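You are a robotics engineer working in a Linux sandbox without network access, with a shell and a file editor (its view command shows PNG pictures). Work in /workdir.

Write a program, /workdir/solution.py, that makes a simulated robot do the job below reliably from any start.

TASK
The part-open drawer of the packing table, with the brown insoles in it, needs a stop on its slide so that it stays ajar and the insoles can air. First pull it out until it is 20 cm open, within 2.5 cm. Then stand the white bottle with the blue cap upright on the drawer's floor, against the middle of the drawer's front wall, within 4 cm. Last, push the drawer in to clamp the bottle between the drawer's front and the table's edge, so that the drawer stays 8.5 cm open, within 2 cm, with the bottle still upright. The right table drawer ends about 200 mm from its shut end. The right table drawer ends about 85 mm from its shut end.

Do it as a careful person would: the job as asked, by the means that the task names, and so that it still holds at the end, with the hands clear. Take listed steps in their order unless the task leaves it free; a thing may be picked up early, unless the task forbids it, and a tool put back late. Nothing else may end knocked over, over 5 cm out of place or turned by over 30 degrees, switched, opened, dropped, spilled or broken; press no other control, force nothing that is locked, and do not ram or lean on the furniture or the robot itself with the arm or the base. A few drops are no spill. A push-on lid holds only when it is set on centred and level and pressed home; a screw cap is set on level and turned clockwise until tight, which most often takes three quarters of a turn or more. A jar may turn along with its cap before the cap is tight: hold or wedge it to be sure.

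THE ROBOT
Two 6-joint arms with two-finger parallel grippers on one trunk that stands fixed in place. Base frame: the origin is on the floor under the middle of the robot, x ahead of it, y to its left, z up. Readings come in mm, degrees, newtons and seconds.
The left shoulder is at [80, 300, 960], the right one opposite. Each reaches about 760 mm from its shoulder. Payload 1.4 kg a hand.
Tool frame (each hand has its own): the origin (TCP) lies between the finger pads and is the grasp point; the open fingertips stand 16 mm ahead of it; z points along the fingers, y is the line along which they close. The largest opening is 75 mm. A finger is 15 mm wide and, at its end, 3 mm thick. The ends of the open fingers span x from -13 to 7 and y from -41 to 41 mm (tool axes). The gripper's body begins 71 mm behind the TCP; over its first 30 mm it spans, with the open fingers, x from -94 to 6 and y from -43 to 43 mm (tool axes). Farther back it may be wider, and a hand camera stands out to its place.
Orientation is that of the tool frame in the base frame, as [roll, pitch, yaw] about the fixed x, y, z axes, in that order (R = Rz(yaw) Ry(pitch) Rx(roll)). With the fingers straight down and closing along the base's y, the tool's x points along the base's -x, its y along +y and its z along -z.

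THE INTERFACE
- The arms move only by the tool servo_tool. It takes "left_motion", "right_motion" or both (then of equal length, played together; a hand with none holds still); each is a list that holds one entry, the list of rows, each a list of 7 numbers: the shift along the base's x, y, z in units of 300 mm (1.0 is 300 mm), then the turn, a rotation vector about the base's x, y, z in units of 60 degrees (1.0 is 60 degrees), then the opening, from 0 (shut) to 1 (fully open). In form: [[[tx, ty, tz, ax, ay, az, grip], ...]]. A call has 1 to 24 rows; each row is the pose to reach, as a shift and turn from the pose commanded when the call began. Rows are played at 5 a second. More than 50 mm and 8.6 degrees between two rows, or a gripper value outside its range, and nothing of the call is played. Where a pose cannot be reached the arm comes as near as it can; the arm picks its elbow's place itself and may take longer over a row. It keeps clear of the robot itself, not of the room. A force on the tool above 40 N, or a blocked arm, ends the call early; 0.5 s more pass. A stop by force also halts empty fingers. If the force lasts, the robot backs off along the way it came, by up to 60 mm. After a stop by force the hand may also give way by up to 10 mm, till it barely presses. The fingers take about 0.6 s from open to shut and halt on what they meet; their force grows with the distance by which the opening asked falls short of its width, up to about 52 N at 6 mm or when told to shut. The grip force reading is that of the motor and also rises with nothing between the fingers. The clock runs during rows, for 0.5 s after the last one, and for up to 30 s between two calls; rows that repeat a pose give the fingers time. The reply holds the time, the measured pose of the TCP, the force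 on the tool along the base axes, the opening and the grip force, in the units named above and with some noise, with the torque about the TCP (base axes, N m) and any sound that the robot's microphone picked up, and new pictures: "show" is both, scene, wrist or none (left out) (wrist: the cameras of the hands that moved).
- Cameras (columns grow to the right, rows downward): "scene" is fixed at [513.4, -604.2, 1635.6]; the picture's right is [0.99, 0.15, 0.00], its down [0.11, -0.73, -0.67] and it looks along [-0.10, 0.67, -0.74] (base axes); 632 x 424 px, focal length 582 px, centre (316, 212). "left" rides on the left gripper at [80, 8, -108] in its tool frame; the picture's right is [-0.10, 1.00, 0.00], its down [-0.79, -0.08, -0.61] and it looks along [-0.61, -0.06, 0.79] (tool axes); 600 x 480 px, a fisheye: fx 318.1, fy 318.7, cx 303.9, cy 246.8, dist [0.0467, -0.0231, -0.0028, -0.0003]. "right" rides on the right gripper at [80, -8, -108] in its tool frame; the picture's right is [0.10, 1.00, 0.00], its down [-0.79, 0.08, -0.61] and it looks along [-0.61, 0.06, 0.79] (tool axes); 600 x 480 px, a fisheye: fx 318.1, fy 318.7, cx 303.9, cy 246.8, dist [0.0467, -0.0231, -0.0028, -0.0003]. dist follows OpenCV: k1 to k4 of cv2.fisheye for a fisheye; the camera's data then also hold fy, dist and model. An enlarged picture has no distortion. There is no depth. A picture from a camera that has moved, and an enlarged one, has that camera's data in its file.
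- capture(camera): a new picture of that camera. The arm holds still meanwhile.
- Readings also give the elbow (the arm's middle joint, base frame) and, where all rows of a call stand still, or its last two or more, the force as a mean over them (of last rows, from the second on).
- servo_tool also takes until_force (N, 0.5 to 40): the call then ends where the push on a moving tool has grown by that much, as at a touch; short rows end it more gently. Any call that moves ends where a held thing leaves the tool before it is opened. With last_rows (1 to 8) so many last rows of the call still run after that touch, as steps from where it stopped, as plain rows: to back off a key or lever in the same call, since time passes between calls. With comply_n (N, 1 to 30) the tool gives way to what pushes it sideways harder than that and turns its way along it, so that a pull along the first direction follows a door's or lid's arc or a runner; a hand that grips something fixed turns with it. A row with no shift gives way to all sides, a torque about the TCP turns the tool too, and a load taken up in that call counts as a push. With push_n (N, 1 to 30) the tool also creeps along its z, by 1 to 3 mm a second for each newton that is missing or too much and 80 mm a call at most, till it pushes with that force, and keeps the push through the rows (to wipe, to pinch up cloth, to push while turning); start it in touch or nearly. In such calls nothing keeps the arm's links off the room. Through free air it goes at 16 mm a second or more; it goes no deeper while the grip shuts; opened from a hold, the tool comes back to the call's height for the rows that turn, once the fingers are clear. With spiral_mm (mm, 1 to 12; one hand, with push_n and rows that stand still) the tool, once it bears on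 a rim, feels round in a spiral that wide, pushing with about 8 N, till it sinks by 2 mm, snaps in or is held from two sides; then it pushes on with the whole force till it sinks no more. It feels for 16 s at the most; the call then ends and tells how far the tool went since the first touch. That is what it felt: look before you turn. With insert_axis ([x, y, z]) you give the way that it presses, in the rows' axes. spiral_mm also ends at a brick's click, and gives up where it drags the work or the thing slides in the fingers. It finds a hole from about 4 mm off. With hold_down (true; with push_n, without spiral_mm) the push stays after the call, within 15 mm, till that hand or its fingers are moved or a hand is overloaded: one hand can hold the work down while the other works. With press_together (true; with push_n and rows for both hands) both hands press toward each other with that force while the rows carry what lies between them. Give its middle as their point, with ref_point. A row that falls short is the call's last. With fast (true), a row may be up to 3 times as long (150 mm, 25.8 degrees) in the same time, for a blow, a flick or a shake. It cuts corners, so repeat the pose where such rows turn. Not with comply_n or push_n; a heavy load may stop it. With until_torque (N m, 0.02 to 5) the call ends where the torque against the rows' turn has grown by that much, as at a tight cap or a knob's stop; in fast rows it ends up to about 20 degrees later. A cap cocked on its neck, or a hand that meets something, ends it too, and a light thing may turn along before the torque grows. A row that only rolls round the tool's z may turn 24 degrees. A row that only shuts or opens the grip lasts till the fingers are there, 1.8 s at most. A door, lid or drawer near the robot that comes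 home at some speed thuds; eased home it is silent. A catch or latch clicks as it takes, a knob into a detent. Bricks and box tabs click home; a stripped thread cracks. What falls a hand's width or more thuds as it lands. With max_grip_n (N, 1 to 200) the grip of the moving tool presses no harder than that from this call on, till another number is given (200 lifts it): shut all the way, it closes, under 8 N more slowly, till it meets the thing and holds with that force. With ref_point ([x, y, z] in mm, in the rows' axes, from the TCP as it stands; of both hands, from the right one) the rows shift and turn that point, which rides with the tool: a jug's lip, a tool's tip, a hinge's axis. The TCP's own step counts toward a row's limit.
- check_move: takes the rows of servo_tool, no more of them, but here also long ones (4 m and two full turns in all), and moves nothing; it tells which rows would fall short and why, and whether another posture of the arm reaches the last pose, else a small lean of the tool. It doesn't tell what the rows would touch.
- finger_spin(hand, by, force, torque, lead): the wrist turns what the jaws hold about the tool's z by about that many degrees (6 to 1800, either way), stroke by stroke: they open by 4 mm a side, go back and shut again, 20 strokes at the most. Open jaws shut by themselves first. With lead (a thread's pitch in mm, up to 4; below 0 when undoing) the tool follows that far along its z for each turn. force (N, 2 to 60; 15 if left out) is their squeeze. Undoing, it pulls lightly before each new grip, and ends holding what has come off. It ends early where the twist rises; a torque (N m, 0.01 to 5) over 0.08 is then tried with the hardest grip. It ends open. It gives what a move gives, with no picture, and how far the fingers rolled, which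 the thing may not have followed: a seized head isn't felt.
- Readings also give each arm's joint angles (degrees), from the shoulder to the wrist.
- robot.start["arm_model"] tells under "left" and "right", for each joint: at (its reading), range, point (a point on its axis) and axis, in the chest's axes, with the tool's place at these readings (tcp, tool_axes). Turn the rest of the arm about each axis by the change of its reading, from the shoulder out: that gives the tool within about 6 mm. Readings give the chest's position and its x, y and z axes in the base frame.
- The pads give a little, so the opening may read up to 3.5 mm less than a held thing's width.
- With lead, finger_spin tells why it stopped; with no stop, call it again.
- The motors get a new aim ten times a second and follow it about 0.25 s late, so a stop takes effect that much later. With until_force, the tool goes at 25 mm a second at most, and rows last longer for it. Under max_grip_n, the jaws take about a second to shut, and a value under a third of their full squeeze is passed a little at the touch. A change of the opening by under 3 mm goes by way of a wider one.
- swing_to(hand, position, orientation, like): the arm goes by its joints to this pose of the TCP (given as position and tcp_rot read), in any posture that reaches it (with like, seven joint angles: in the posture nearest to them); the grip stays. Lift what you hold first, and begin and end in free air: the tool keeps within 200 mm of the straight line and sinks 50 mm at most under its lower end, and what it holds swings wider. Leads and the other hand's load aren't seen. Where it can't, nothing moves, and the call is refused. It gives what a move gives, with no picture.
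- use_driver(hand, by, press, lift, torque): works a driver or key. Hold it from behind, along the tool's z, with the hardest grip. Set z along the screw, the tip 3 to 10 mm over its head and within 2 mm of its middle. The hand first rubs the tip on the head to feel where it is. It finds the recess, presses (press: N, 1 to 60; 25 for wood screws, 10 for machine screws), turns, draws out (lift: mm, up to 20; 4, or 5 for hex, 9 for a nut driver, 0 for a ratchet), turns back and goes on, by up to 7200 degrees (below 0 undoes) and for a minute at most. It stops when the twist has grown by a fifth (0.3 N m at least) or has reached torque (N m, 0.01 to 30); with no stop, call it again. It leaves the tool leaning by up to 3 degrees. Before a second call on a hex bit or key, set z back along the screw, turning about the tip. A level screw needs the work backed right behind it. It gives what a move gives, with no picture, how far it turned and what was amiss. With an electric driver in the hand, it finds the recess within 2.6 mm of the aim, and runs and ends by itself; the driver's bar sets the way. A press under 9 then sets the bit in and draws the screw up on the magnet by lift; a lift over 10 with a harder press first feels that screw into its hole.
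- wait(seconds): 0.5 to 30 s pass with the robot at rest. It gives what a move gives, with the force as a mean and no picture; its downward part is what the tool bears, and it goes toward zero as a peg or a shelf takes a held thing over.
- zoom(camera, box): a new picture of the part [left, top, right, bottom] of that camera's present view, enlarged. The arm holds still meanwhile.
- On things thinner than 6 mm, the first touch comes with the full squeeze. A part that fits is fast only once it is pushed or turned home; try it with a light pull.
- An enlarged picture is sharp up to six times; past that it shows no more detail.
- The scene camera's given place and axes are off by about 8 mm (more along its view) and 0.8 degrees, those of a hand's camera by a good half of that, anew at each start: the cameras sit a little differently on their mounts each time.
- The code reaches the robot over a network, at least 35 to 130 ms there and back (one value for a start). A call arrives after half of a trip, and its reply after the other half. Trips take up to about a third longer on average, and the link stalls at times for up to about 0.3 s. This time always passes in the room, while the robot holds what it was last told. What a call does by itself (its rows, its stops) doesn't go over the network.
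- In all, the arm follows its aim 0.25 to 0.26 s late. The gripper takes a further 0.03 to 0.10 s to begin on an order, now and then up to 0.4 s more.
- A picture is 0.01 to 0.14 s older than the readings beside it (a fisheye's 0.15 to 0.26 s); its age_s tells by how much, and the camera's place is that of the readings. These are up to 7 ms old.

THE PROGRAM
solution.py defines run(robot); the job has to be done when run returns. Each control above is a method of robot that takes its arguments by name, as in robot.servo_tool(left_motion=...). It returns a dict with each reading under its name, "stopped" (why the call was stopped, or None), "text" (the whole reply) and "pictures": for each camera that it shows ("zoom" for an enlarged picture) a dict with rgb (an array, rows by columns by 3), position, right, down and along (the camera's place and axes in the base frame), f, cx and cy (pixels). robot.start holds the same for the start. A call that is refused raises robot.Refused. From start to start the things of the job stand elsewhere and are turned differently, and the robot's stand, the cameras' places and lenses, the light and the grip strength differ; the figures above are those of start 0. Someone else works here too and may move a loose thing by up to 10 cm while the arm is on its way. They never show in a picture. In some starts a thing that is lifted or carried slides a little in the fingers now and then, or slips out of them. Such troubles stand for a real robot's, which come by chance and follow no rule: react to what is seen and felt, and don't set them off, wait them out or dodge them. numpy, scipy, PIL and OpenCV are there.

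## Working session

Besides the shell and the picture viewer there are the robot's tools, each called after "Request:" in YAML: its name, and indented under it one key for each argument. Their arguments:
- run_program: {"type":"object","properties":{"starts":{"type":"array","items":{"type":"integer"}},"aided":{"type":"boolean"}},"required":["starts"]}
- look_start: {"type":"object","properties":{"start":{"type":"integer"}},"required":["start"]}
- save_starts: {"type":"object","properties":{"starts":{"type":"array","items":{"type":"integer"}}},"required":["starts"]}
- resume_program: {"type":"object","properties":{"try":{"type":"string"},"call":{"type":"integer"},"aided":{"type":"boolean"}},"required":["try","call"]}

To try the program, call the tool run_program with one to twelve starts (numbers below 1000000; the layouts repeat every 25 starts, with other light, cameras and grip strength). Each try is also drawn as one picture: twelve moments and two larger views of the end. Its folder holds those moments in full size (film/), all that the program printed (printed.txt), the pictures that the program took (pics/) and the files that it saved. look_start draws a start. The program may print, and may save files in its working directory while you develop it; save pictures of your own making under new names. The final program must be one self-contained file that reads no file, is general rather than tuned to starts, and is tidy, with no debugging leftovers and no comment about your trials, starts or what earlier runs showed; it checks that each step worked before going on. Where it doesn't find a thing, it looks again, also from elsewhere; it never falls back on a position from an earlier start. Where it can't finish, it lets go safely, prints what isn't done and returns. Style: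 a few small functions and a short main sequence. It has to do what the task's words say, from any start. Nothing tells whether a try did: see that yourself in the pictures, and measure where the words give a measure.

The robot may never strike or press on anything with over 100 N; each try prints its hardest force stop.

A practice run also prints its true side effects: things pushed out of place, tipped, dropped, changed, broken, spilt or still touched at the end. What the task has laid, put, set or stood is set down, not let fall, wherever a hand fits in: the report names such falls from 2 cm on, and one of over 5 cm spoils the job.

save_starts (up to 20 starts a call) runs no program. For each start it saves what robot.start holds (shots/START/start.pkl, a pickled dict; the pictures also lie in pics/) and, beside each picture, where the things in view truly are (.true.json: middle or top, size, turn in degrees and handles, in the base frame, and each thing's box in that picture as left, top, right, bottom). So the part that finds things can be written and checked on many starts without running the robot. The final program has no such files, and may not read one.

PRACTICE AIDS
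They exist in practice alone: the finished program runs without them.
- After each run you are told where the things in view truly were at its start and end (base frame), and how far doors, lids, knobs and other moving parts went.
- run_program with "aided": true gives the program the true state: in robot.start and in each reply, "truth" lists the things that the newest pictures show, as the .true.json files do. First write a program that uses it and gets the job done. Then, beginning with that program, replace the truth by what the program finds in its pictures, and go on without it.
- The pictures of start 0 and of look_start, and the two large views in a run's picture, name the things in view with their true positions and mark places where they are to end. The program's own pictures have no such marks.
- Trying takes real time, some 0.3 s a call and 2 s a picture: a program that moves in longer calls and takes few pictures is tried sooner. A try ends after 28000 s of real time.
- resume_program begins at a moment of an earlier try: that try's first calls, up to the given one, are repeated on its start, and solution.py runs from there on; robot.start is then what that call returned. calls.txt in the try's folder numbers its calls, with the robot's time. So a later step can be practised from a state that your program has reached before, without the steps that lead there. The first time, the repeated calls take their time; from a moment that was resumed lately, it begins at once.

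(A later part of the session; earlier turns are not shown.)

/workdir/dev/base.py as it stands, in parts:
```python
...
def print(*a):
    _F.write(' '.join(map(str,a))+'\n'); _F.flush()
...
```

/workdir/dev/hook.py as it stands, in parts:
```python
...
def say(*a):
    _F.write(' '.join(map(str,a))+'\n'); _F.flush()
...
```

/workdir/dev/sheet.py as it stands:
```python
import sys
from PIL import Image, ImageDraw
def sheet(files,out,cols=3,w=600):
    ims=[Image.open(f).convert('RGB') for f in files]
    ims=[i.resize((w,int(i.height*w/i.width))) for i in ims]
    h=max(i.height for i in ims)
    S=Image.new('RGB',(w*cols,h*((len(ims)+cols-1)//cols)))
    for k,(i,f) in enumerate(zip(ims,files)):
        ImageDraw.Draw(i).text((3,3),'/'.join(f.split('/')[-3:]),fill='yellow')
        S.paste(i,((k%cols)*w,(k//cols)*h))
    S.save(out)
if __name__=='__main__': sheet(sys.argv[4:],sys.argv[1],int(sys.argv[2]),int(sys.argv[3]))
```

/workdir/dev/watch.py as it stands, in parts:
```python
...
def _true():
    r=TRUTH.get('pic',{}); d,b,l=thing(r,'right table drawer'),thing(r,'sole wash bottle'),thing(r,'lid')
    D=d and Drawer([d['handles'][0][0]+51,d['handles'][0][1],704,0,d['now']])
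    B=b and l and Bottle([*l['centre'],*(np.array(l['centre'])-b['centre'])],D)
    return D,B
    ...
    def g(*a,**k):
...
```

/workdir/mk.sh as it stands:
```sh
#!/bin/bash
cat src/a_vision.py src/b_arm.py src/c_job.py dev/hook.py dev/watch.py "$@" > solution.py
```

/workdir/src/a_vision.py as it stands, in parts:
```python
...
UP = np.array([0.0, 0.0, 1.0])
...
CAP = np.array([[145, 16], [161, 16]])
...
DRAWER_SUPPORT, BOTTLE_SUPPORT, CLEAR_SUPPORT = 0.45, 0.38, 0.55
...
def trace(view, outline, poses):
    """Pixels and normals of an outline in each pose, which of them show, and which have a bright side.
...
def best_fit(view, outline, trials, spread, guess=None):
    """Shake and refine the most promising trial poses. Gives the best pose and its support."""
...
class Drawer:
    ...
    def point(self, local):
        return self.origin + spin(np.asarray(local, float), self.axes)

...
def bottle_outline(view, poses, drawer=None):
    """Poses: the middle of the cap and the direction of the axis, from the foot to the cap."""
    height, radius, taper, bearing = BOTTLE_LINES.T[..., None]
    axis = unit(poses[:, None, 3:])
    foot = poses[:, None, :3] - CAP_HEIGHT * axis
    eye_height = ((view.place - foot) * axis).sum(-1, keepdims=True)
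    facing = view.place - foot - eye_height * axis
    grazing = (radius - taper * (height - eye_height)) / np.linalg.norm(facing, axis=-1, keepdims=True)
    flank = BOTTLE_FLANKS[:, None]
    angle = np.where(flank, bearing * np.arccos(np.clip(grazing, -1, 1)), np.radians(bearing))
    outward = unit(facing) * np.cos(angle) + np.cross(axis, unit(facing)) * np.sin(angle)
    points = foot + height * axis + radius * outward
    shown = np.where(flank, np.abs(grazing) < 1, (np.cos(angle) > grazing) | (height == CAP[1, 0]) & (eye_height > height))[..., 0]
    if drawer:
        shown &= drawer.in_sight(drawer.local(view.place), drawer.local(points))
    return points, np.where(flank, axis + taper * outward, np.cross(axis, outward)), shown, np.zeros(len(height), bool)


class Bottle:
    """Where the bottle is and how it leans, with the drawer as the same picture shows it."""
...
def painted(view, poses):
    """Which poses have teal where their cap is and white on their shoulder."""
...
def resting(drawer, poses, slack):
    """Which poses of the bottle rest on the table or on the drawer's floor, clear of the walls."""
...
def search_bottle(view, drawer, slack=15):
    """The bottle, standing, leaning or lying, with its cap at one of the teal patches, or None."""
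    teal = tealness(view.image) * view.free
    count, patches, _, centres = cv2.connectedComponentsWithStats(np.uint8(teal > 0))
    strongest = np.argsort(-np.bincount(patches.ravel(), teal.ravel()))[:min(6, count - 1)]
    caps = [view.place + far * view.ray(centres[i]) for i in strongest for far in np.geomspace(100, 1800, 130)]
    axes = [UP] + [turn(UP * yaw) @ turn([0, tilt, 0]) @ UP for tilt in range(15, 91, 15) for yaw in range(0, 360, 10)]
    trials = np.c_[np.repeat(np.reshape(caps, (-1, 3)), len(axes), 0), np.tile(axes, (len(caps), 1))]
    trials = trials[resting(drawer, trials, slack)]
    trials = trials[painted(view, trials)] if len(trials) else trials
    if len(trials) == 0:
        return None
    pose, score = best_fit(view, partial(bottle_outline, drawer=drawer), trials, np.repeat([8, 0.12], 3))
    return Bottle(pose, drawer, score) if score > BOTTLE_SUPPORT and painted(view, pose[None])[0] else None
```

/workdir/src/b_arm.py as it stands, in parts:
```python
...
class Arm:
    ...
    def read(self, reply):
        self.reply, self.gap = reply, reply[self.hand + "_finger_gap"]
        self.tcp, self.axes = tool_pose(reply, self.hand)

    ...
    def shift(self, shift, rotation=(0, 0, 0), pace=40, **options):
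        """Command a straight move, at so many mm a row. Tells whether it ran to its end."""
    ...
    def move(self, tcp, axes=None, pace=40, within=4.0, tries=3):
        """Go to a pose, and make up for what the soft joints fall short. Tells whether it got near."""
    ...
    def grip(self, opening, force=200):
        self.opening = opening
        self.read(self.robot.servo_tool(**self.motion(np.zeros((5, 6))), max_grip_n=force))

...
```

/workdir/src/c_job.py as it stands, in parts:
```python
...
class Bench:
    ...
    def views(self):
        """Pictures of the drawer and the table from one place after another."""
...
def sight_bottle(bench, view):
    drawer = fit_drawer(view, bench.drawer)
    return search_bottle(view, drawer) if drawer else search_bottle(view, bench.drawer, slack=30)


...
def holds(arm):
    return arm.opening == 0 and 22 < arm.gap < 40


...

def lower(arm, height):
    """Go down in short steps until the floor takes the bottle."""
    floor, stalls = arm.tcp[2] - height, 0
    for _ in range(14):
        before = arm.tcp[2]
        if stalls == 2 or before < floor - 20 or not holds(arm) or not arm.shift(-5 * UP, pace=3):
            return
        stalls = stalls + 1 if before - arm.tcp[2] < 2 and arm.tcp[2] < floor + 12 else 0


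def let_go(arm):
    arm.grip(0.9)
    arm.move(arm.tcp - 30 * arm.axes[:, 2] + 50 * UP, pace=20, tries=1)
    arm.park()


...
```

```bash
cd /workdir && python dev/fits.py 016_start0 59 102 205 && cp pics/a.png pics/b.png && python dev/fits.py 016_start8 63 66 72 && python dev/sheet.py pics/c.png 2 900 pics/b.png pics/a.png; grep -E "search_bottle|>> (close|lower)" runs/016_start15/trace.txt runs/016_start8/trace.txt | cut -d: -f2 | cut -c1-170
```

```text
   search_bottle 0.65 cap [246.8 -38.9 299.2] foot [246.8 -40.1 146.2] tilt 0 | true cap [242. -47. 289.] foot [242. -47. 136.] abs err [7.2 4.2 9.2] 0.7 s
>> close_in
   search_bottle 0.64 cap [247.1 -48.4 280. ] foot [243.3 -52.9 127.1] tilt 2 | true cap [242. -47. 289.] foot [242. -47. 136.] abs err [ 1.5 -0.1 -8.5] 1.9 s
>> lower 17.20931297161485
   search_bottle 0.52 cap [ 40.4   7.7 156.9] foot [38.5  3.8  4. ] tilt 2 | true cap [ 40.  -1. 153.] foot [40. -1.  0.] abs err [1.9 7.1 5.3] 1.3 s
   search_bottle 0.53 cap [ 40.1  -0.7 155.3] foot [41.5  1.7  2.3] tilt 1 | true cap [ 40.  -1. 153.] foot [40. -1.  0.] abs err [ 2.1 -4.7  1.3] 0.8 s
   search_bottle 0.56 cap [ 39.4  -2.2 154.9] foot [41.1 -3.6  1.9] tilt 1 | true cap [ 40.  -1. 153.] foot [40. -1.  0.] abs err [-0.9 -0.9 -0.8] 1.9 s
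>> close_in
   search_bottle 0.61 cap [ 44.2  -2.9 152.8] foot [29.1  8.2  1. ] tilt 7 | true cap [ 40.  -1. 153.] foot [40. -1.  0.] abs err [-1.  -9.6  9. ] 1.6 s
>> lower 25.68913095797629
   search_bottle 0.58 cap [ 54.2  -8.5 155.4] foot [52.8 -9.   2.4] tilt 1 | true cap [ 53.  -7. 153.] foot [53. -7.  0.] abs err [-1.1 -1.  -0.7] 1.8 s
   search_bottle 0.6 cap [ 60.1   0.  153.5] foot [  4.7 -58.6  23.5] tilt 32 | true cap [ 53.  -7. 153.] foot [53. -7.  0.] abs err [ 9.   2.  -0.6] 0.8 s
>> close_in
   search_bottle 0.69 cap [ 51.7  -9.6 156.4] foot [51.8 -9.4  3.4] tilt 0 | true cap [ 53.  -7. 153.] foot [53. -7.  0.] abs err [-0.1 -4.5 -3.8] 1.4 s
   search_bottle 0.59 cap [ 71.4  24.5 160.2] foot [67.8 22.5  7.3] tilt 2 | true cap [ 67.  20. 153.] foot [67. 20.  0.] abs err [ 6.2 -0.3  6.1] 0.8 s
>> close_in
   search_bottle 0.59 cap [ 67.8  20.1 155.2] foot [68.  20.   2.2] tilt 0 | true cap [ 67.  20. 153.] foot [67. 20.  0.] abs err [-4.2 -6.3 11.2] 1.3 s
>> lower 22.722907124143717
   search_bottle 0.57 cap [ 50.2  -3.7 154.6] foot [47.6 -6.9  1.7] tilt 2 | true cap [ 49.  -4. 153.] foot [49. -4.  0.] abs err [-2.1  0.8 -1.8] 1.7 s
   search_bottle 0.57 cap [ 52.5  -0.9 160.2] foot [ 33.2 -17.4   9.4] tilt 10 | true cap [ 49.  -4. 153.] foot [49. -4.  0.] abs err [ 5.6 -2.   6.7] 0.7 s
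>> close_in
   search_bottle 0.57 cap [ 56.1  -8.1 151.4] foot [36.7  7.   0.4] tilt 9 | true cap [ 49.  -4. 153.] foot [49. -4.  0.] abs err [  1.2 -11.9   7.6] 1.4 s
   search_bottle 0.7 cap [244.2 -33.9 291.1] foot [242.9 -35.3 138.1] tilt 1 | true cap [243. -38. 289.] foot [243. -38. 136.] abs err [-8.8  3.2  2. ] 1.1 s
>> close_in
   search_bottle 0.62 cap [252.2 -31.8 300. ] foot [251.4 -28.5 147. ] tilt 1 | true cap [243. -38. 289.] foot [243. -38. 136.] abs err [-3.2  2.6 11.1] 2.4 s
>> lower 19.426479400182956
   search_bottle 0.55 cap [ 38.6   3.  152.9] foot [39.9  5.3 -0. ] tilt 1 | true cap [ 39.   3. 153.] foot [39.  3.  0.] abs err [-3.1 -4.2 -4.2] 1.4 s
   search_bottle 0.5 cap [ 41.1   5.6 147.3] foot [ -3.2 -34.4   6.4] tilt 23 | true cap [ 39.   3. 153.] foot [39.  3.  0.] abs err [-6.3  4.1 -5.7] 1.0 s
   search_bottle 0.44 None | true cap [ 39.   3. 153.] foot [39.  3.  0.] abs err None 1.0 s
   search_bottle 0.61 None | true cap [ 39.   3. 153.] foot [39.  3.  0.] abs err None 1.0 s
   search_bottle 0.59 None | true cap [ 39.   3. 153.] foot [39.  3.  0.] abs err None 1.5 s
   search_bottle 0.56 cap [ 44.5  -6.7 139.5] foot [109.1 -97.2  34.4] tilt 47 | true cap [ 39.   3. 153.] foot [39.  3.  0.] abs err [  6.8 -10.8 -14.9] 1.0 s
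>> close_in
   search_bottle 0.59 cap [ 40.1   3.5 153.4] foot [39.2  4.3  0.4] tilt 0 | true cap [ 39.   3. 153.] foot [39.  3.  0.] abs err [ 1.6 -4.2 -1.9] 1.3 s
>> lower 18.53513526397603
   search_bottle 0.48 cap [ 49.3  26.6 148.9] foot [55.6 40.3 -3.3] tilt 6 | true cap [ 50.   8. 153.] foot [50.  8.  0.] abs err [ 2.4 24.4 -7. ] 1.1 s
   search_bottle 0.57 cap [ 46.2   6.1 148.5] foot [ -3.8 -45.3  13.4] tilt 28 | true cap [ 50.   8. 153.] foot [50.  8.  0.] abs err [-12.2  -0.4  -4.5] 1.1 s
>> close_in
   search_bottle 0.63 cap [ 48.    9.9 155.8] foot [48.6 10.3  2.8] tilt 0 | true cap [ 50.   8. 153.] foot [50.  8.  0.] abs err [-0.6 -3.9 -0.1] 1.4 s
>> lower 17.47129468810408
   search_bottle 0.5 cap [ 53.1  33.3 148.9] foot [60.2 47.3 -3.3] tilt 6 | true cap [ 54.  15. 153.] foot [54. 15.  0.] abs err [ 2.2 24.8 -7.6] 1.0 s
   search_bottle 0.57 cap [ 50.9  13.8 141.8] foot [  4.4 -31.6   3.2] tilt 25 | true cap [ 54.  15. 153.] foot [54. 15.  0.] abs err [-11.5   0.2 -11.2] 1.1 s
>> close_in
   search_bottle 0.65 cap [ 50.4  17.6 156. ] foot [53.3 17.   3. ] tilt 1 | true cap [ 54.  15. 153.] foot [54. 15.  0.] abs err [-2.2 -4.2  1.8] 1.4 s
>> lower 25.65232730493551
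   search_bottle 0.46 cap [ 51.4  23.  147.4] foot [58.2 35.9 -4.9] tilt 5 | true cap [ 52.   0. 153.] foot [52.  0.  0.] abs err [ 2.3 27.4 -8.7] 1.0 s
   search_bottle 0.61 cap [ 53.4   2.2 149. ] foot [ -3.7 -57.2  20.1] tilt 33 | true cap [ 52.   0. 153.] foot [52.  0.  0.] abs err [-7.2  3.6 -4. ] 1.0 s
>> close_in
   search_bottle 0.62 cap [ 49.5  -2.6 156.4] foot [49.5 -2.4  3.4] tilt 0 | true cap [ 52.   0. 153.] foot [52.  0.  0.] abs err [-3.4  4.6  7.6] 0.8 s
>> lower 18.299711114062774
   search_bottle 0.58 cap [ 49.4   2.  152.2] foot [49.3  4.2 -0.8] tilt 1 | true cap [ 50.   6. 153.] foot [50.  6.  0.] abs err [-3.4 -4.3 -4.5] 1.8 s
```

View /workdir/pics/c.png

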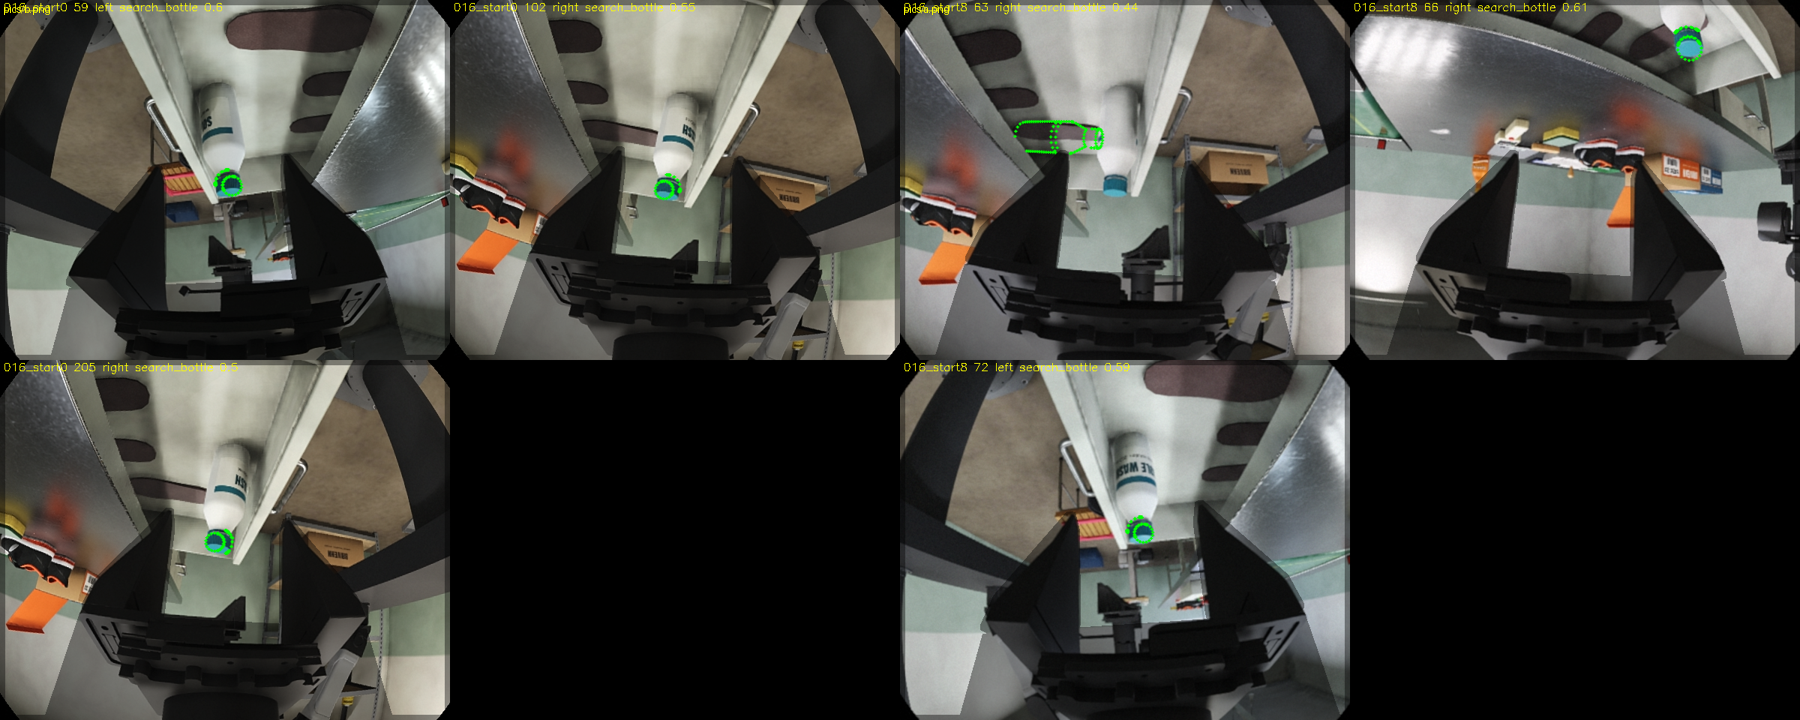

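```bash
cd /workdir && python - <<'E'
p='src/a_vision.py'; s=open(p).read()
a=s.index('    trials = trials[resting')
s=s[:a]+'''
    def outline(view, poses):
        points, along, shown, sided = bottle_outline(view, poses, drawer)
        return points, along, shown & (resting(drawer, poses, slack) & painted(view, poses))[:, None], sided

    trials = trials[resting(drawer, trials, slack)]
    pose, score = best_fit(view, outline, trials, np.repeat([8, 0.12], 3)) if len(trials) else (None, 0)
    return Bottle(pose, drawer, score) if score > BOTTLE_SUPPORT else None
'''
s=s.replace("shown = np.where(flank, np.abs(grazing) < 1, (np.cos(angle) > grazing) | (height == CAP[1, 0]) & (eye_height > height))[..., 0]",
"shown = (flank | (np.cos(angle) > grazing) | (height == CAP[1, 0]) & (eye_height > height))[..., 0]")
open(p,'w').write(s)
p='src/c_job.py'; s=open(p).read()
a=s.index('def lower('); b=s.index('def let_go(')
s=s[:a]+'''def lower(arm, height):
    """Go down in ever shorter steps until the floor takes the bottle."""
    floor = arm.tcp[2] - height
    for _ in range(16):
        above = arm.tcp[2] - floor
        step = np.clip(above / 2, 2.5, 10)
        if above < -15 or not holds(arm) or not arm.shift(-step * UP, pace=4):
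            return
        if above < 8 and arm.tcp[2] - floor > above - 0.4 * step:
            return


'''+s[b:]
open(p,'w').write(s)
E
cat > dev/drop.py <<'E'
# deliberate drop during the first carry, and truth as a stand-in where the search is wrong
_carry=carry_in; _DROPS=[1]
def carry_in(arm,drawer,on_table):
    if not _DROPS[0]: return _carry(arm,drawer,on_table)
    _DROPS[0]-=1; rng=np.random.default_rng(int(abs(arm.tcp).sum()*1000)+SEED)
    a=arm.tcp+35*UP; b=np.r_[drawer.point([70,0,0])[:2],a[2]]; c=drawer.point([70,0,215])
    arm.move(a,pace=20,within=10,tries=2); u=rng.uniform(*SPAN)
    arm.move(a+(b-a)*min(u,1)+(c-b)*max(u-1,0),pace=20,within=10,tries=1)
    say('>> DROP',u); arm.grip(.7); arm.grip(0)
SEED=0; SPAN=(.15,1.5)
E
cat > dev/oracle.py <<'E'
_search=search_bottle
def search_bottle(view,drawer,slack=15):
    r=_search(view,drawer,slack); D,B=_true()
    if B is None or r and np.linalg.norm(r.cap-B.cap)<45 and r.axis@B.axis>.94: return r
    say('   WRONG' if r else '   MISSED'); return None
_find=find_bottle
def find_bottle(bench):
    S=[sight_bottle(bench,v) for v in bench.views()]
    return max(filter(None,S),key=lambda b:b.score,default=None)
E
./mk.sh dev/drop.py dev/oracle.py
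```

```text
(no output)
```

Request:
run_program:
  starts: [2,4,5,6,7,9]
  aided: true

```text
start 2: the program ran to its end; ended at 218 s after 125 calls; force stops 0; side effects: wash bottle was dropped, not set down; sole wash bottle was let fall 16 cm into its place; picture: runs/017_start2/film.png
truly, at the start (base frame, mm): right table drawer middle [609.0, 80.0, 732.0], slid to 140.0 (shut 0.0, open 340.0); sole wash bottle middle [661.0, 36.0, 919.0], turned 149.0 degrees; right insole middle [645.0, 199.0, 709.0], turned -92.0 degrees; right insole middle [651.0, 201.0, 706.0], turned -89.0 degrees; emergency stop button middle [679.0, -522.0, 929.0], slid to 0.0 (shut 0.0, open 8.0); lid middle [661.0, 36.0, 993.0], turned 149.0 degrees; red stop button middle [679.0, -588.0, 912.0], slid to -0.0 (shut 0.0, open 4.0); green start button middle [679.0, -636.0, 912.0], slid to -0.0 (shut 0.0, open 4.0)
truly, at the end (base frame, mm): right table drawer middle [665.0, 80.0, 732.0], slid to 84.0 (shut 0.0, open 340.0); sole wash bottle middle [571.0, 77.0, 783.0], turned 141.0 degrees; lid middle [570.0, 77.0, 858.0], turned 141.0 degrees; emergency stop button middle [679.0, -522.0, 929.0], slid to 0.0 (shut 0.0, open 8.0); right insole middle [701.0, 199.0, 709.0], turned -92.0 degrees; right insole middle [707.0, 201.0, 706.0], turned -89.0 degrees; red stop button middle [679.0, -588.0, 912.0], slid to -0.0 (shut 0.0, open 4.0); green start button middle [679.0, -636.0, 912.0], slid to -0.0 (shut 0.0, open 4.0)
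truly, parts that move: right table drawer slides from 0 (shut) to 340 (open) mm: 140 at the start, 84 to 200.6 on the way, 84 at the end; emergency stop button slides from 0 (shut) to 8 (open) mm: 0 at the start, 0 to 0 on the way, 0 at the end; red stop button slides from 0 (shut) to 4 (open) mm: -0 at the start, -0 to -0 on the way, -0 at the end; green start button slides from 0 (shut) to 4 (open) mm: -0 at the start, -0 to -0 on the way, -0 at the end; small right shoe strap turns from 0 (shut) to 47 (open) degrees: 22 at the start, 22 to 22 on the way, 22 at the end; small right shoe tongue turns from 0 (shut) to -55 (open) degrees: -50 at the start, -50 to -50 on the way, -50 at the end; small right shoe strap middle turns from 0 (shut) to 43 (open) degrees: 17.9 at the start, 17.9 to 17.9 on the way, 17.9 at the end; detector power button slides from 0 (shut) to 3 (open) mm: -0 at the start, -0 to -0 on the way, -0 at the end

start 4: the program ran to its end; ended at 431 s after 247 calls; force stops 0; side effects: wash bottle was dropped, not set down; sole wash bottle was let fall 11 cm into its place; picture: runs/017_start4/film.png
truly, at the start (base frame, mm): right table drawer middle [609.0, 30.0, 732.0], slid to 140.0 (shut 0.0, open 340.0); sole wash bottle middle [661.0, -30.0, 919.0], turned -100.0 degrees; inside of the right drawer top [683.0, 30.0, 704.0], turned -90.0 degrees; right insole middle [645.0, 149.0, 709.0], turned -92.0 degrees; right insole middle [651.0, 151.0, 706.0], turned -89.0 degrees; emergency stop button middle [679.0, -572.0, 929.0], slid to 0.0 (shut 0.0, open 8.0); lid middle [661.0, -30.0, 993.0], turned -100.0 degrees; red stop button middle [679.0, -638.0, 912.0], slid to -0.0 (shut 0.0, open 4.0)
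truly, at the end (base frame, mm): right table drawer middle [551.0, 30.0, 732.0], slid to 198.1 (shut 0.0, open 340.0); sole wash bottle middle [465.0, 30.0, 783.0], turned 139.0 degrees; inside of the right drawer top [625.0, 30.0, 704.0], turned -90.0 degrees; lid middle [465.0, 30.0, 857.0], turned 139.0 degrees; right insole middle [587.0, 149.0, 709.0], turned -92.0 degrees; right insole middle [593.0, 151.0, 706.0], turned -89.0 degrees; emergency stop button middle [679.0, -572.0, 929.0], slid to 0.0 (shut 0.0, open 8.0); left insole middle [694.0, -79.0, 706.0], turned -90.0 degrees; left insole middle [700.0, 39.0, 706.0], turned -90.0 degrees; red stop button middle [679.0, -638.0, 912.0], slid to -0.0 (shut 0.0, open 4.0)
truly, parts that move: right table drawer slides from 0 (shut) to 340 (open) mm: 140 at the start, 140 to 198.1 on the way, 198.1 at the end; emergency stop button slides from 0 (shut) to 8 (open) mm: 0 at the start, 0 to 0 on the way, 0 at the end; red stop button slides from 0 (shut) to 4 (open) mm: -0 at the start, -0 to -0 on the way, -0 at the end; small right shoe strap turns from 0 (shut) to 47 (open) degrees: 22 at the start, 22 to 22 on the way, 22 at the end; detector power button slides from 0 (shut) to 3 (open) mm: -0 at the start, -0 to -0 on the way, -0 at the end; small right shoe strap middle turns from 0 (shut) to 43 (open) degrees: 17.9 at the start, 17.9 to 17.9 on the way, 17.9 at the end; small right shoe tongue turns from 0 (shut) to -55 (open) degrees: -50 at the start, -50 to -50 on the way, -50 at the end; small right shoe strap root turns from 0 (shut) to 33 (open) degrees: 8 at the start, 8 to 8 on the way, 8 at the end
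Not done: the bottle does not stand against the front wall

start 5: the program ran to its end; ended at 306 s after 174 calls; force stops 0; side effects: wash bottle tipped; wash bottle was dropped, not set down; picture: runs/017_start5/film.png
truly, at the start (base frame, mm): right table drawer middle [659.0, 30.0, 732.0], slid to 140.0 (shut 0.0, open 340.0); sole wash bottle middle [694.0, 12.0, 919.0], turned -102.0 degrees; inside of the right drawer top [733.0, 30.0, 704.0], turned -90.0 degrees; right insole middle [695.0, 149.0, 709.0], turned -92.0 degrees; right insole middle [701.0, 151.0, 706.0], turned -89.0 degrees; lid middle [694.0, 12.0, 993.0], turned -102.0 degrees; emergency stop button middle [729.0, -572.0, 929.0], slid to 0.0 (shut 0.0, open 8.0)
truly, at the end (base frame, mm): right table drawer middle [601.0, 30.0, 732.0], slid to 197.6 (shut 0.0, open 340.0); sole wash bottle middle [522.0, 126.0, 732.0], turned -170.0 degrees; inside of the right drawer top [675.0, 30.0, 704.0], turned -90.0 degrees; lid middle [509.0, 200.0, 732.0], turned -170.0 degrees; right insole middle [644.0, 146.0, 709.0], turned -95.0 degrees; right insole middle [649.0, 148.0, 706.0], turned -90.0 degrees; emergency stop button middle [729.0, -572.0, 929.0], slid to 0.0 (shut 0.0, open 8.0)
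truly, parts that move: right table drawer slides from 0 (shut) to 340 (open) mm: 140 at the start, 140 to 197.6 on the way, 197.6 at the end; emergency stop button slides from 0 (shut) to 8 (open) mm: 0 at the start, 0 to 0 on the way, 0 at the end; detector power button slides from 0 (shut) to 3 (open) mm: -0 at the start, -0 to -0 on the way, -0 at the end; small right shoe strap turns from 0 (shut) to 47 (open) degrees: 22 at the start, 22 to 22 on the way, 22 at the end; small right shoe tongue turns from 0 (shut) to -55 (open) degrees: -50 at the start, -50 to -50 on the way, -50 at the end; small right shoe strap middle turns from 0 (shut) to 43 (open) degrees: 17.9 at the start, 17.9 to 17.9 on the way, 17.9 at the end; small right shoe strap root turns from 0 (shut) to 33 (open) degrees: 8 at the start, 8 to 8 on the way, 8 at the end
Not done: the bottle does not stand against the front wall

start 6: the program ran to its end; ended at 394 s after 223 calls; force stops 0; side effects: wash bottle was dropped, not set down; sole wash bottle was let fall 12 cm into its place; picture: runs/017_start6/film.png
truly, at the start (base frame, mm): right table drawer middle [609.0, 30.0, 732.0], slid to 140.0 (shut 0.0, open 340.0); sole wash bottle middle [666.0, -31.0, 919.0], turned 71.0 degrees; right insole middle [645.0, 149.0, 709.0], turned -92.0 degrees; right insole middle [651.0, 151.0, 706.0], turned -89.0 degrees; emergency stop button middle [679.0, -572.0, 929.0], slid to 0.0 (shut 0.0, open 8.0); lid middle [666.0, -31.0, 993.0], turned 71.0 degrees; red stop button middle [679.0, -638.0, 912.0], slid to -0.0 (shut 0.0, open 4.0)
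truly, at the end (base frame, mm): right table drawer middle [549.0, 30.0, 732.0], slid to 200.2 (shut 0.0, open 340.0); sole wash bottle middle [470.0, 13.0, 783.0], turned -44.0 degrees; inside of the right drawer top [623.0, 30.0, 704.0], turned -90.0 degrees; lid middle [470.0, 13.0, 857.0], turned -44.0 degrees; right insole middle [585.0, 149.0, 709.0], turned -92.0 degrees; right insole middle [591.0, 151.0, 706.0], turned -89.0 degrees; emergency stop button middle [679.0, -572.0, 929.0], slid to 0.0 (shut 0.0, open 8.0); left insole middle [692.0, -79.0, 706.0], turned -90.0 degrees; red stop button middle [679.0, -638.0, 912.0], slid to -0.0 (shut 0.0, open 4.0); left insole middle [698.0, 39.0, 706.0], turned -90.0 degrees
truly, parts that move: right table drawer slides from 0 (shut) to 340 (open) mm: 140 at the start, 140 to 200.4 on the way, 200.2 at the end; emergency stop button slides from 0 (shut) to 8 (open) mm: 0 at the start, 0 to 0 on the way, 0 at the end; red stop button slides from 0 (shut) to 4 (open) mm: -0 at the start, -0 to -0 on the way, -0 at the end; detector power button slides from 0 (shut) to 3 (open) mm: -0 at the start, -0 to -0 on the way, -0 at the end; small right shoe strap turns from 0 (shut) to 47 (open) degrees: 22 at the start, 22 to 22 on the way, 22 at the end; small right shoe tongue turns from 0 (shut) to -55 (open) degrees: -50 at the start, -50 to -50 on the way, -50 at the end; small right shoe strap root turns from 0 (shut) to 33 (open) degrees: 8 at the start, 8 to 8 on the way, 8 at the end
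Not done: the bottle does not stand against the front wall

start 7: the program ran to its end; ended at 285 s after 162 calls; force stops 0; side effects: none; picture: runs/017_start7/film.png
truly, at the start (base frame, mm): right table drawer middle [659.0, 80.0, 732.0], slid to 140.0 (shut 0.0, open 340.0); sole wash bottle middle [692.0, 19.0, 919.0], turned 125.0 degrees; inside of the right drawer top [733.0, 80.0, 704.0], turned -90.0 degrees; right insole middle [695.0, 199.0, 709.0], turned -92.0 degrees; right insole middle [701.0, 201.0, 706.0], turned -89.0 degrees; emergency stop button middle [729.0, -522.0, 929.0], slid to 0.0 (shut 0.0, open 8.0); lid middle [692.0, 19.0, 993.0], turned 125.0 degrees; red stop button middle [729.0, -588.0, 912.0], slid to -0.0 (shut 0.0, open 4.0)
truly, at the end (base frame, mm): right table drawer middle [716.0, 80.0, 732.0], slid to 82.5 (shut 0.0, open 340.0); sole wash bottle middle [622.0, 84.0, 784.0], turned 105.0 degrees; lid middle [619.0, 84.0, 858.0], turned 105.0 degrees; emergency stop button middle [729.0, -522.0, 929.0], slid to 0.0 (shut 0.0, open 8.0); right insole middle [752.0, 199.0, 709.0], turned -92.0 degrees; right insole middle [759.0, 201.0, 706.0], turned -89.0 degrees; red stop button middle [729.0, -588.0, 912.0], slid to -0.0 (shut 0.0, open 4.0)
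truly, parts that move: right table drawer slides from 0 (shut) to 340 (open) mm: 140 at the start, 82.5 to 202 on the way, 82.5 at the end; emergency stop button slides from 0 (shut) to 8 (open) mm: 0 at the start, 0 to 0 on the way, 0 at the end; red stop button slides from 0 (shut) to 4 (open) mm: -0 at the start, -0 to -0 on the way, -0 at the end; detector power button slides from 0 (shut) to 3 (open) mm: -0 at the start, -0 to -0 on the way, -0 at the end; small right shoe strap turns from 0 (shut) to 47 (open) degrees: 22 at the start, 22 to 22 on the way, 22 at the end; small right shoe strap middle turns from 0 (shut) to 43 (open) degrees: 17.9 at the start, 17.9 to 17.9 on the way, 17.9 at the end; small right shoe tongue turns from 0 (shut) to -55 (open) degrees: -50 at the start, -50 to -50 on the way, -50 at the end

start 9: the program ran to its end; ended at 279 s after 144 calls; force stops 0; side effects: wash bottle tipped; wash bottle was dropped, not set down; picture: runs/017_start9/film.png
truly, at the start (base frame, mm): right table drawer middle [609.0, 30.0, 732.0], slid to 140.0 (shut 0.0, open 340.0); sole wash bottle middle [659.0, -21.0, 919.0], turned 68.0 degrees; inside of the right drawer top [683.0, 30.0, 704.0], turned -90.0 degrees; right insole middle [645.0, 149.0, 709.0], turned -92.0 degrees; right insole middle [651.0, 151.0, 706.0], turned -89.0 degrees; emergency stop button middle [679.0, -572.0, 929.0], slid to 0.0 (shut 0.0, open 8.0); lid middle [659.0, -21.0, 993.0], turned 68.0 degrees; red stop button middle [679.0, -638.0, 912.0], slid to -0.0 (shut 0.0, open 4.0)
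truly, at the end (base frame, mm): right table drawer middle [550.0, 30.0, 732.0], slid to 199.0 (shut 0.0, open 340.0); sole wash bottle middle [485.0, 107.0, 732.0], turned 31.0 degrees; inside of the right drawer top [624.0, 30.0, 704.0], turned -90.0 degrees; lid middle [446.0, 171.0, 732.0], turned 31.0 degrees; right insole middle [578.0, 141.0, 709.0], turned -99.0 degrees; right insole middle [593.0, 150.0, 706.0], turned -89.0 degrees; emergency stop button middle [679.0, -572.0, 929.0], slid to 0.0 (shut 0.0, open 8.0); left insole middle [693.0, -79.0, 706.0], turned -90.0 degrees; left insole middle [699.0, 39.0, 706.0], turned -90.0 degrees; red stop button middle [679.0, -638.0, 912.0], slid to -0.0 (shut 0.0, open 4.0)
truly, parts that move: right table drawer slides from 0 (shut) to 340 (open) mm: 140 at the start, 140 to 199.3 on the way, 199 at the end; emergency stop button slides from 0 (shut) to 8 (open) mm: 0 at the start, 0 to 0 on the way, 0 at the end; red stop button slides from 0 (shut) to 4 (open) mm: -0 at the start, -0 to -0 on the way, -0 at the end; detector power button slides from 0 (shut) to 3 (open) mm: -0 at the start, -0 to -0 on the way, -0 at the end; small right shoe strap turns from 0 (shut) to 47 (open) degrees: 22 at the start, 22 to 22 on the way, 22 at the end; small right shoe tongue turns from 0 (shut) to -55 (open) degrees: -50 at the start, -50 to -50 on the way, -50 at the end; small right shoe strap middle turns from 0 (shut) to 43 (open) degrees: 17.9 at the start, 17.9 to 17.9 on the way, 17.9 at the end; small right shoe strap root turns from 0 (shut) to 33 (open) degrees: 8 at the start, 8 to 8 on the way, 8 at the end
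Not done: the bottle does not stand against the front wall
```

```bash
cd /workdir && cat > dev/sum.py <<'E'
import sys,re
for run in sys.argv[1:]:
    print('=====',run); out=[]; last=''; n=''
    for l in open(f'runs/{run}/trace.txt'):
        l=l.rstrip()
        m=re.match(r'(\d+) capture \{.camera.: .(\w)',l)
        if m: n=m.group(1)+m.group(2); t=re.search(r'tilt (\d+)',l); tt=t and t.group(1)
        if l.startswith('>>'):
            w=l[3:].split(); out.append('\n' *(w[0] in('find_bottle','close_in','carry_in','slide'))+w[0].upper()+(f'({float(w[1]):.0f})' if len(w)>1 else ''))
        elif 'search_bottle' in l or ('fit_bottle' in l and 'None |' in l):
            sc=l.split()[1]; e=re.search(r'tilt (\d+)',l); tr=re.search(r'true cap \[(.*?)\] foot \[(.*?)\]',l)
            f=lambda g:','.join(str(round(float(x))) for x in g.split())
            T=tr and f'<{f(tr.group(1))}|{f(tr.group(2))}>'
            out.append(f"{n}{'F' if 'fit_b' in l else ''}:{sc}/{'t'+e.group(1) if e else 'None'}"+(T if T and T!=last else '')); last=T or last
        elif 'WRONG' in l: out.append('WRONG')
        elif l.startswith('   pose'): out.append('P'+re.sub(r"['() ]",'',l[8:-6]))
        elif 'stopped' in l: out.append('STOP#'+l.split()[0]+' '+l[l.index('):')+2:][:28])
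    print(' '.join(out))
E
python dev/sum.py 017_start2 017_start4 017_start5 017_start6 017_start7 017_start9
```

```text
===== 017_start2

SLIDE(200) 20s:0.68/t1<238,-44,289|238,-44,136> 23r:0.65/t2 26r:0.63/t7 30l:0.65/t4 33l:0.65/t4 PLAN_GRASP Pleft,yaw,-20,dip,20,y_z,0.0,room,101 
CLOSE_IN 38l:0.66/t1 PLAN_GRASP Pleft,yaw,-20,dip,20,y_z,0.0,room,99 DROP(1) LET_GO 57s:0.56/t0<84,-8,153|84,-8,0> 60r:0.47/t2 63r:0.43/t48 WRONG 68l:0.58/t0 70l:0.67/t2 PLAN_GRASP Pleft,yaw,-20,dip,30,y_z,0.0,room,20 
CLOSE_IN 75l:0.65/t5 PLAN_GRASP Pleft,yaw,-20,dip,30,y_z,0.0,room,21 
CARRY_IN LINE_UP LOWER(22) LET_GO 106r:0.55/t1<37,-3,153|37,-3,0> 
SLIDE(75)
===== 017_start4

SLIDE(200) 20s:0.68/t1<236,-60,289|236,-60,136> 22r:0.71/t0 25r:0.72/t2 29l:None/None 32l:0.64/t7 PLAN_GRASP Pright,yaw,20,dip,20,y_z,0.0,room,101 
CLOSE_IN 37r:0.68/t2 PLAN_GRASP Pright,yaw,20,dip,20,y_z,0.0,room,115 DROP(1) LET_GO 56s:0.61/t91<86,-190,28|82,-37,28> 58r:0.74/t90 61r:0.37/None 66l:0.5/t90 69l:0.4/t31 WRONG PLAN_GRASP Pright,yaw,93,dip,80,y_z,0.01,room,17 
CLOSE_IN 74r:0.72/t91 PLAN_GRASP Pright,yaw,94,dip,79,y_z,0.01,room,14 SWING_UPRIGHT STOP#90  the held thing left the too 
CARRY_IN LET_GO 96s:0.5/t5<88,-39,153|88,-39,0> 98r:0.52/t0 101r:0.7/t1 106l:0.57/t1 109l:0.61/t2 PLAN_GRASP Pright,yaw,30,dip,30,y_z,0.0,room,16 
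CLOSE_IN 114r:0.6/t0 PLAN_GRASP Pright,yaw,30,dip,30,y_z,0.0,room,17 
CARRY_IN STOP#129  the held thing left the too LET_GO 134s:0.53/t1<79,-12,153|79,-12,0> 137r:0.47/t2 140r:0.66/t0 145l:0.56/t1 148l:0.65/t2 PLAN_GRASP Pleft,yaw,-30,dip,30,y_z,0.0,room,20 
CLOSE_IN 153l:0.62/t9 PLAN_GRASP Pleft,yaw,-30,dip,40,y_z,0.0,room,37 
CARRY_IN LINE_UP LOWER(18) LET_GO 185r:0.48/t11<42,1,153|42,1,0> 188s:0.58/t2 192r:0.49/t2 195r:0.61/t1 200l:0.58/t1 203l:0.54/t1 PLAN_GRASP Pleft,yaw,-30,dip,30,y_z,0.0,room,44 
CLOSE_IN 207l:0.64/t8 PLAN_GRASP Pleft,yaw,-30,dip,30,y_z,0.0,room,42 
CARRY_IN LINE_UP LOWER(21) LET_GO 245r:0.44/t8<40,0,153|40,0,0>
===== 017_start5

SLIDE(200) 21s:0.72/t1<218,-18,289|218,-18,136> 24r:0.38/None 27r:0.69/t3 32l:0.39/t76 WRONG 35l:0.67/t2 PLAN_GRASP Pleft,yaw,-20,dip,10,y_z,0.0,room,89 
CLOSE_IN 40l:0.61/t2 PLAN_GRASP Pleft,yaw,-20,dip,10,y_z,0.0,room,100 DROP(1) LET_GO 59s:0.47/t12<39,184,28|58,32,28> WRONG 62r:0.3/None 65r:0.51/t85 70l:0.54/t91 73l:0.17/None PLAN_GRASP Pleft,yaw,-105,dip,56,y_z,-0.23,room,-2 
CLOSE_IN 79l:0.43/t90 PLAN_GRASP Pleft,yaw,-105,dip,57,y_z,-0.23,room,-1 83lF:0.36/None<38,184,28|58,32,28> 87s:0.47/t12 WRONG 91r:0.28/None 94r:0.53/t85 98l:0.53/t91 101l:0.18/None PLAN_GRASP Pleft,yaw,-114,dip,65,y_z,-0.23,room,1 
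CLOSE_IN 107l:0.4/t87 PLAN_GRASP Pleft,yaw,-107,dip,60,y_z,-0.23,room,1 SWING_UPRIGHT STOP#121  the held thing left the too 
CARRY_IN LET_GO 128s:0.51/t82<34,170,28|60,19,28> 132r:0.29/None 135r:0.52/t85 139l:0.61/t32 WRONG 142l:0.2/None PLAN_GRASP Pleft,yaw,-86,dip,7,y_z,-0.97,room,-1 
CLOSE_IN 148l:0.46/t92 PLAN_GRASP PNone 151s:0.51/t80 155r:0.3/None 158r:0.51/t85 164l:0.62/t37 WRONG 167l:0.14/None PLAN_GRASP Pleft,yaw,-87,dip,7,y_z,-0.97,room,-1 
CLOSE_IN 172l:0.37/None
===== 017_start6

SLIDE(200) 19s:0.74/t0<243,-61,289|243,-61,136> 21r:0.71/t0 24r:0.66/t3 29l:None/None 32l:0.61/t4 PLAN_GRASP Pright,yaw,20,dip,10,y_z,0.0,room,81 
CLOSE_IN 36r:0.66/t3 PLAN_GRASP Pright,yaw,20,dip,20,y_z,0.0,room,111 DROP(1) LET_GO 55s:0.62/t90<78,-181,28|80,-28,28> 57r:0.65/t91 60r:0.35/None 65l:0.26/None 68l:0.48/t81 PLAN_GRASP Pright,yaw,78,dip,89,y_z,-0.0,room,12 
CLOSE_IN 73r:0.64/t91 PLAN_GRASP Pright,yaw,50,dip,89,y_z,-0.01,room,14 SWING_UPRIGHT STOP#82  the held thing left the too STOP#83  the held thing left the too 
CARRY_IN LET_GO 91s:0.52/t80<65,-155,28|71,-2,28> WRONG 94r:0.66/t91 97r:0.35/None 102l:0.26/None 105l:0.33/None PLAN_GRASP Pright,yaw,25,dip,87,y_z,-0.05,room,10 
CLOSE_IN 110r:0.65/t91 PLAN_GRASP Pright,yaw,27,dip,87,y_z,-0.04,room,9 SWING_UPRIGHT 
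CARRY_IN STOP#120  the held thing left the too LET_GO 125s:0.61/t89<65,-162,28|63,-9,28> 129r:0.59/t91 132r:0.35/None 137l:0.24/None 140l:0.33/None PLAN_GRASP Pright,yaw,-157,dip,88,y_z,0.03,room,9 
CLOSE_IN 145r:0.63/t92 PLAN_GRASP Pright,yaw,118,dip,88,y_z,0.02,room,9 SWING_UPRIGHT 
CARRY_IN STOP#159  the held thing left the too LET_GO 164s:0.61/t89<58,-165,28|44,-13,28> 168r:0.59/t92 171r:0.34/None 176l:0.27/None 179l:0.3/None PLAN_GRASP Pright,yaw,130,dip,79,y_z,0.11,room,6 
CLOSE_IN 184r:0.64/t91 PLAN_GRASP Pright,yaw,121,dip,77,y_z,0.1,room,9 SWING_UPRIGHT 
CARRY_IN LINE_UP 213lF:0.36/None<22,-4,161|42,-20,10> LOWER(13) LET_GO 221l:0.59/t3<47,-17,153|47,-17,0>
===== 017_start7

SLIDE(200) 20s:0.68/t1<220,-61,289|220,-61,136> 22r:0.61/t1 25r:0.62/t4 29l:0.2/None 32l:0.67/t2 PLAN_GRASP Pleft,yaw,-20,dip,10,y_z,0.0,room,87 
CLOSE_IN 37l:0.64/t1 PLAN_GRASP Pleft,yaw,-20,dip,10,y_z,0.0,room,93 DROP(0) LET_GO 56s:0.53/t53<9,-40,110|134,-40,22> 59r:0.58/t54 62r:0.27/None 68l:0.58/t54 71l:0.62/t56 PLAN_GRASP Pleft,yaw,8,dip,64,y_z,0.06,room,8 
CLOSE_IN 75l:0.72/t54 PLAN_GRASP Pleft,yaw,1,dip,56,y_z,0.01,room,10 78lF:0.34/None 81s:0.53/t46 85r:0.6/t55 88r:0.32/None 92l:0.58/t52 95l:0.63/t55 PLAN_GRASP Pleft,yaw,1,dip,55,y_z,0.01,room,10 
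CLOSE_IN 99l:0.65/t58 PLAN_GRASP Pleft,yaw,4,dip,62,y_z,0.03,room,17 SWING_UPRIGHT STOP#111  the held thing left the too 
CARRY_IN LINE_UP LOWER(20) LET_GO 144r:0.54/t1<37,4,153|37,4,0> 
SLIDE(75)
===== 017_start9

SLIDE(200) 19s:0.73/t0<235,-51,289|235,-51,136> 22r:0.62/t4 25r:0.65/t3 30l:0.4/t92 WRONG 33l:0.6/t3 PLAN_GRASP Pleft,yaw,-20,dip,10,y_z,0.0,room,90 
CLOSE_IN 38l:0.53/t6 PLAN_GRASP Pleft,yaw,-30,dip,10,y_z,0.0,room,78 DROP(1) LET_GO 59s:0.58/t91<22,141,28|102,10,28> 61r:0.41/t43 WRONG 64r:0.41/t62 WRONG 69l:0.59/t90 72l:0.16/None PLAN_GRASP Pleft,yaw,-99,dip,31,y_z,-0.74,room,-2 
CLOSE_IN 77l:0.52/t93 PLAN_GRASP PNone 80s:0.59/t92 83r:0.44/t80 86r:0.42/t61 WRONG 91l:0.59/t91 94l:0.2/None PLAN_GRASP Pleft,yaw,-99,dip,30,y_z,-0.74,room,-2 
CLOSE_IN 99l:0.55/t92 PLAN_GRASP PNone 102s:0.58/t90 105r:0.48/t82 108r:0.41/t61 WRONG 114l:0.6/t91 117l:0.17/None PLAN_GRASP Pleft,yaw,-93,dip,20,y_z,-0.85,room,-2 
CLOSE_IN 122l:0.48/t72 WRONG 125s:0.58/t91 128r:0.46/t82 131r:0.41/t61 WRONG 137l:0.59/t90 139l:0.26/None PLAN_GRASP Pleft,yaw,-99,dip,31,y_z,-0.74,room,-2 
CLOSE_IN 143l:0.57/t92 PLAN_GRASP PNone
```

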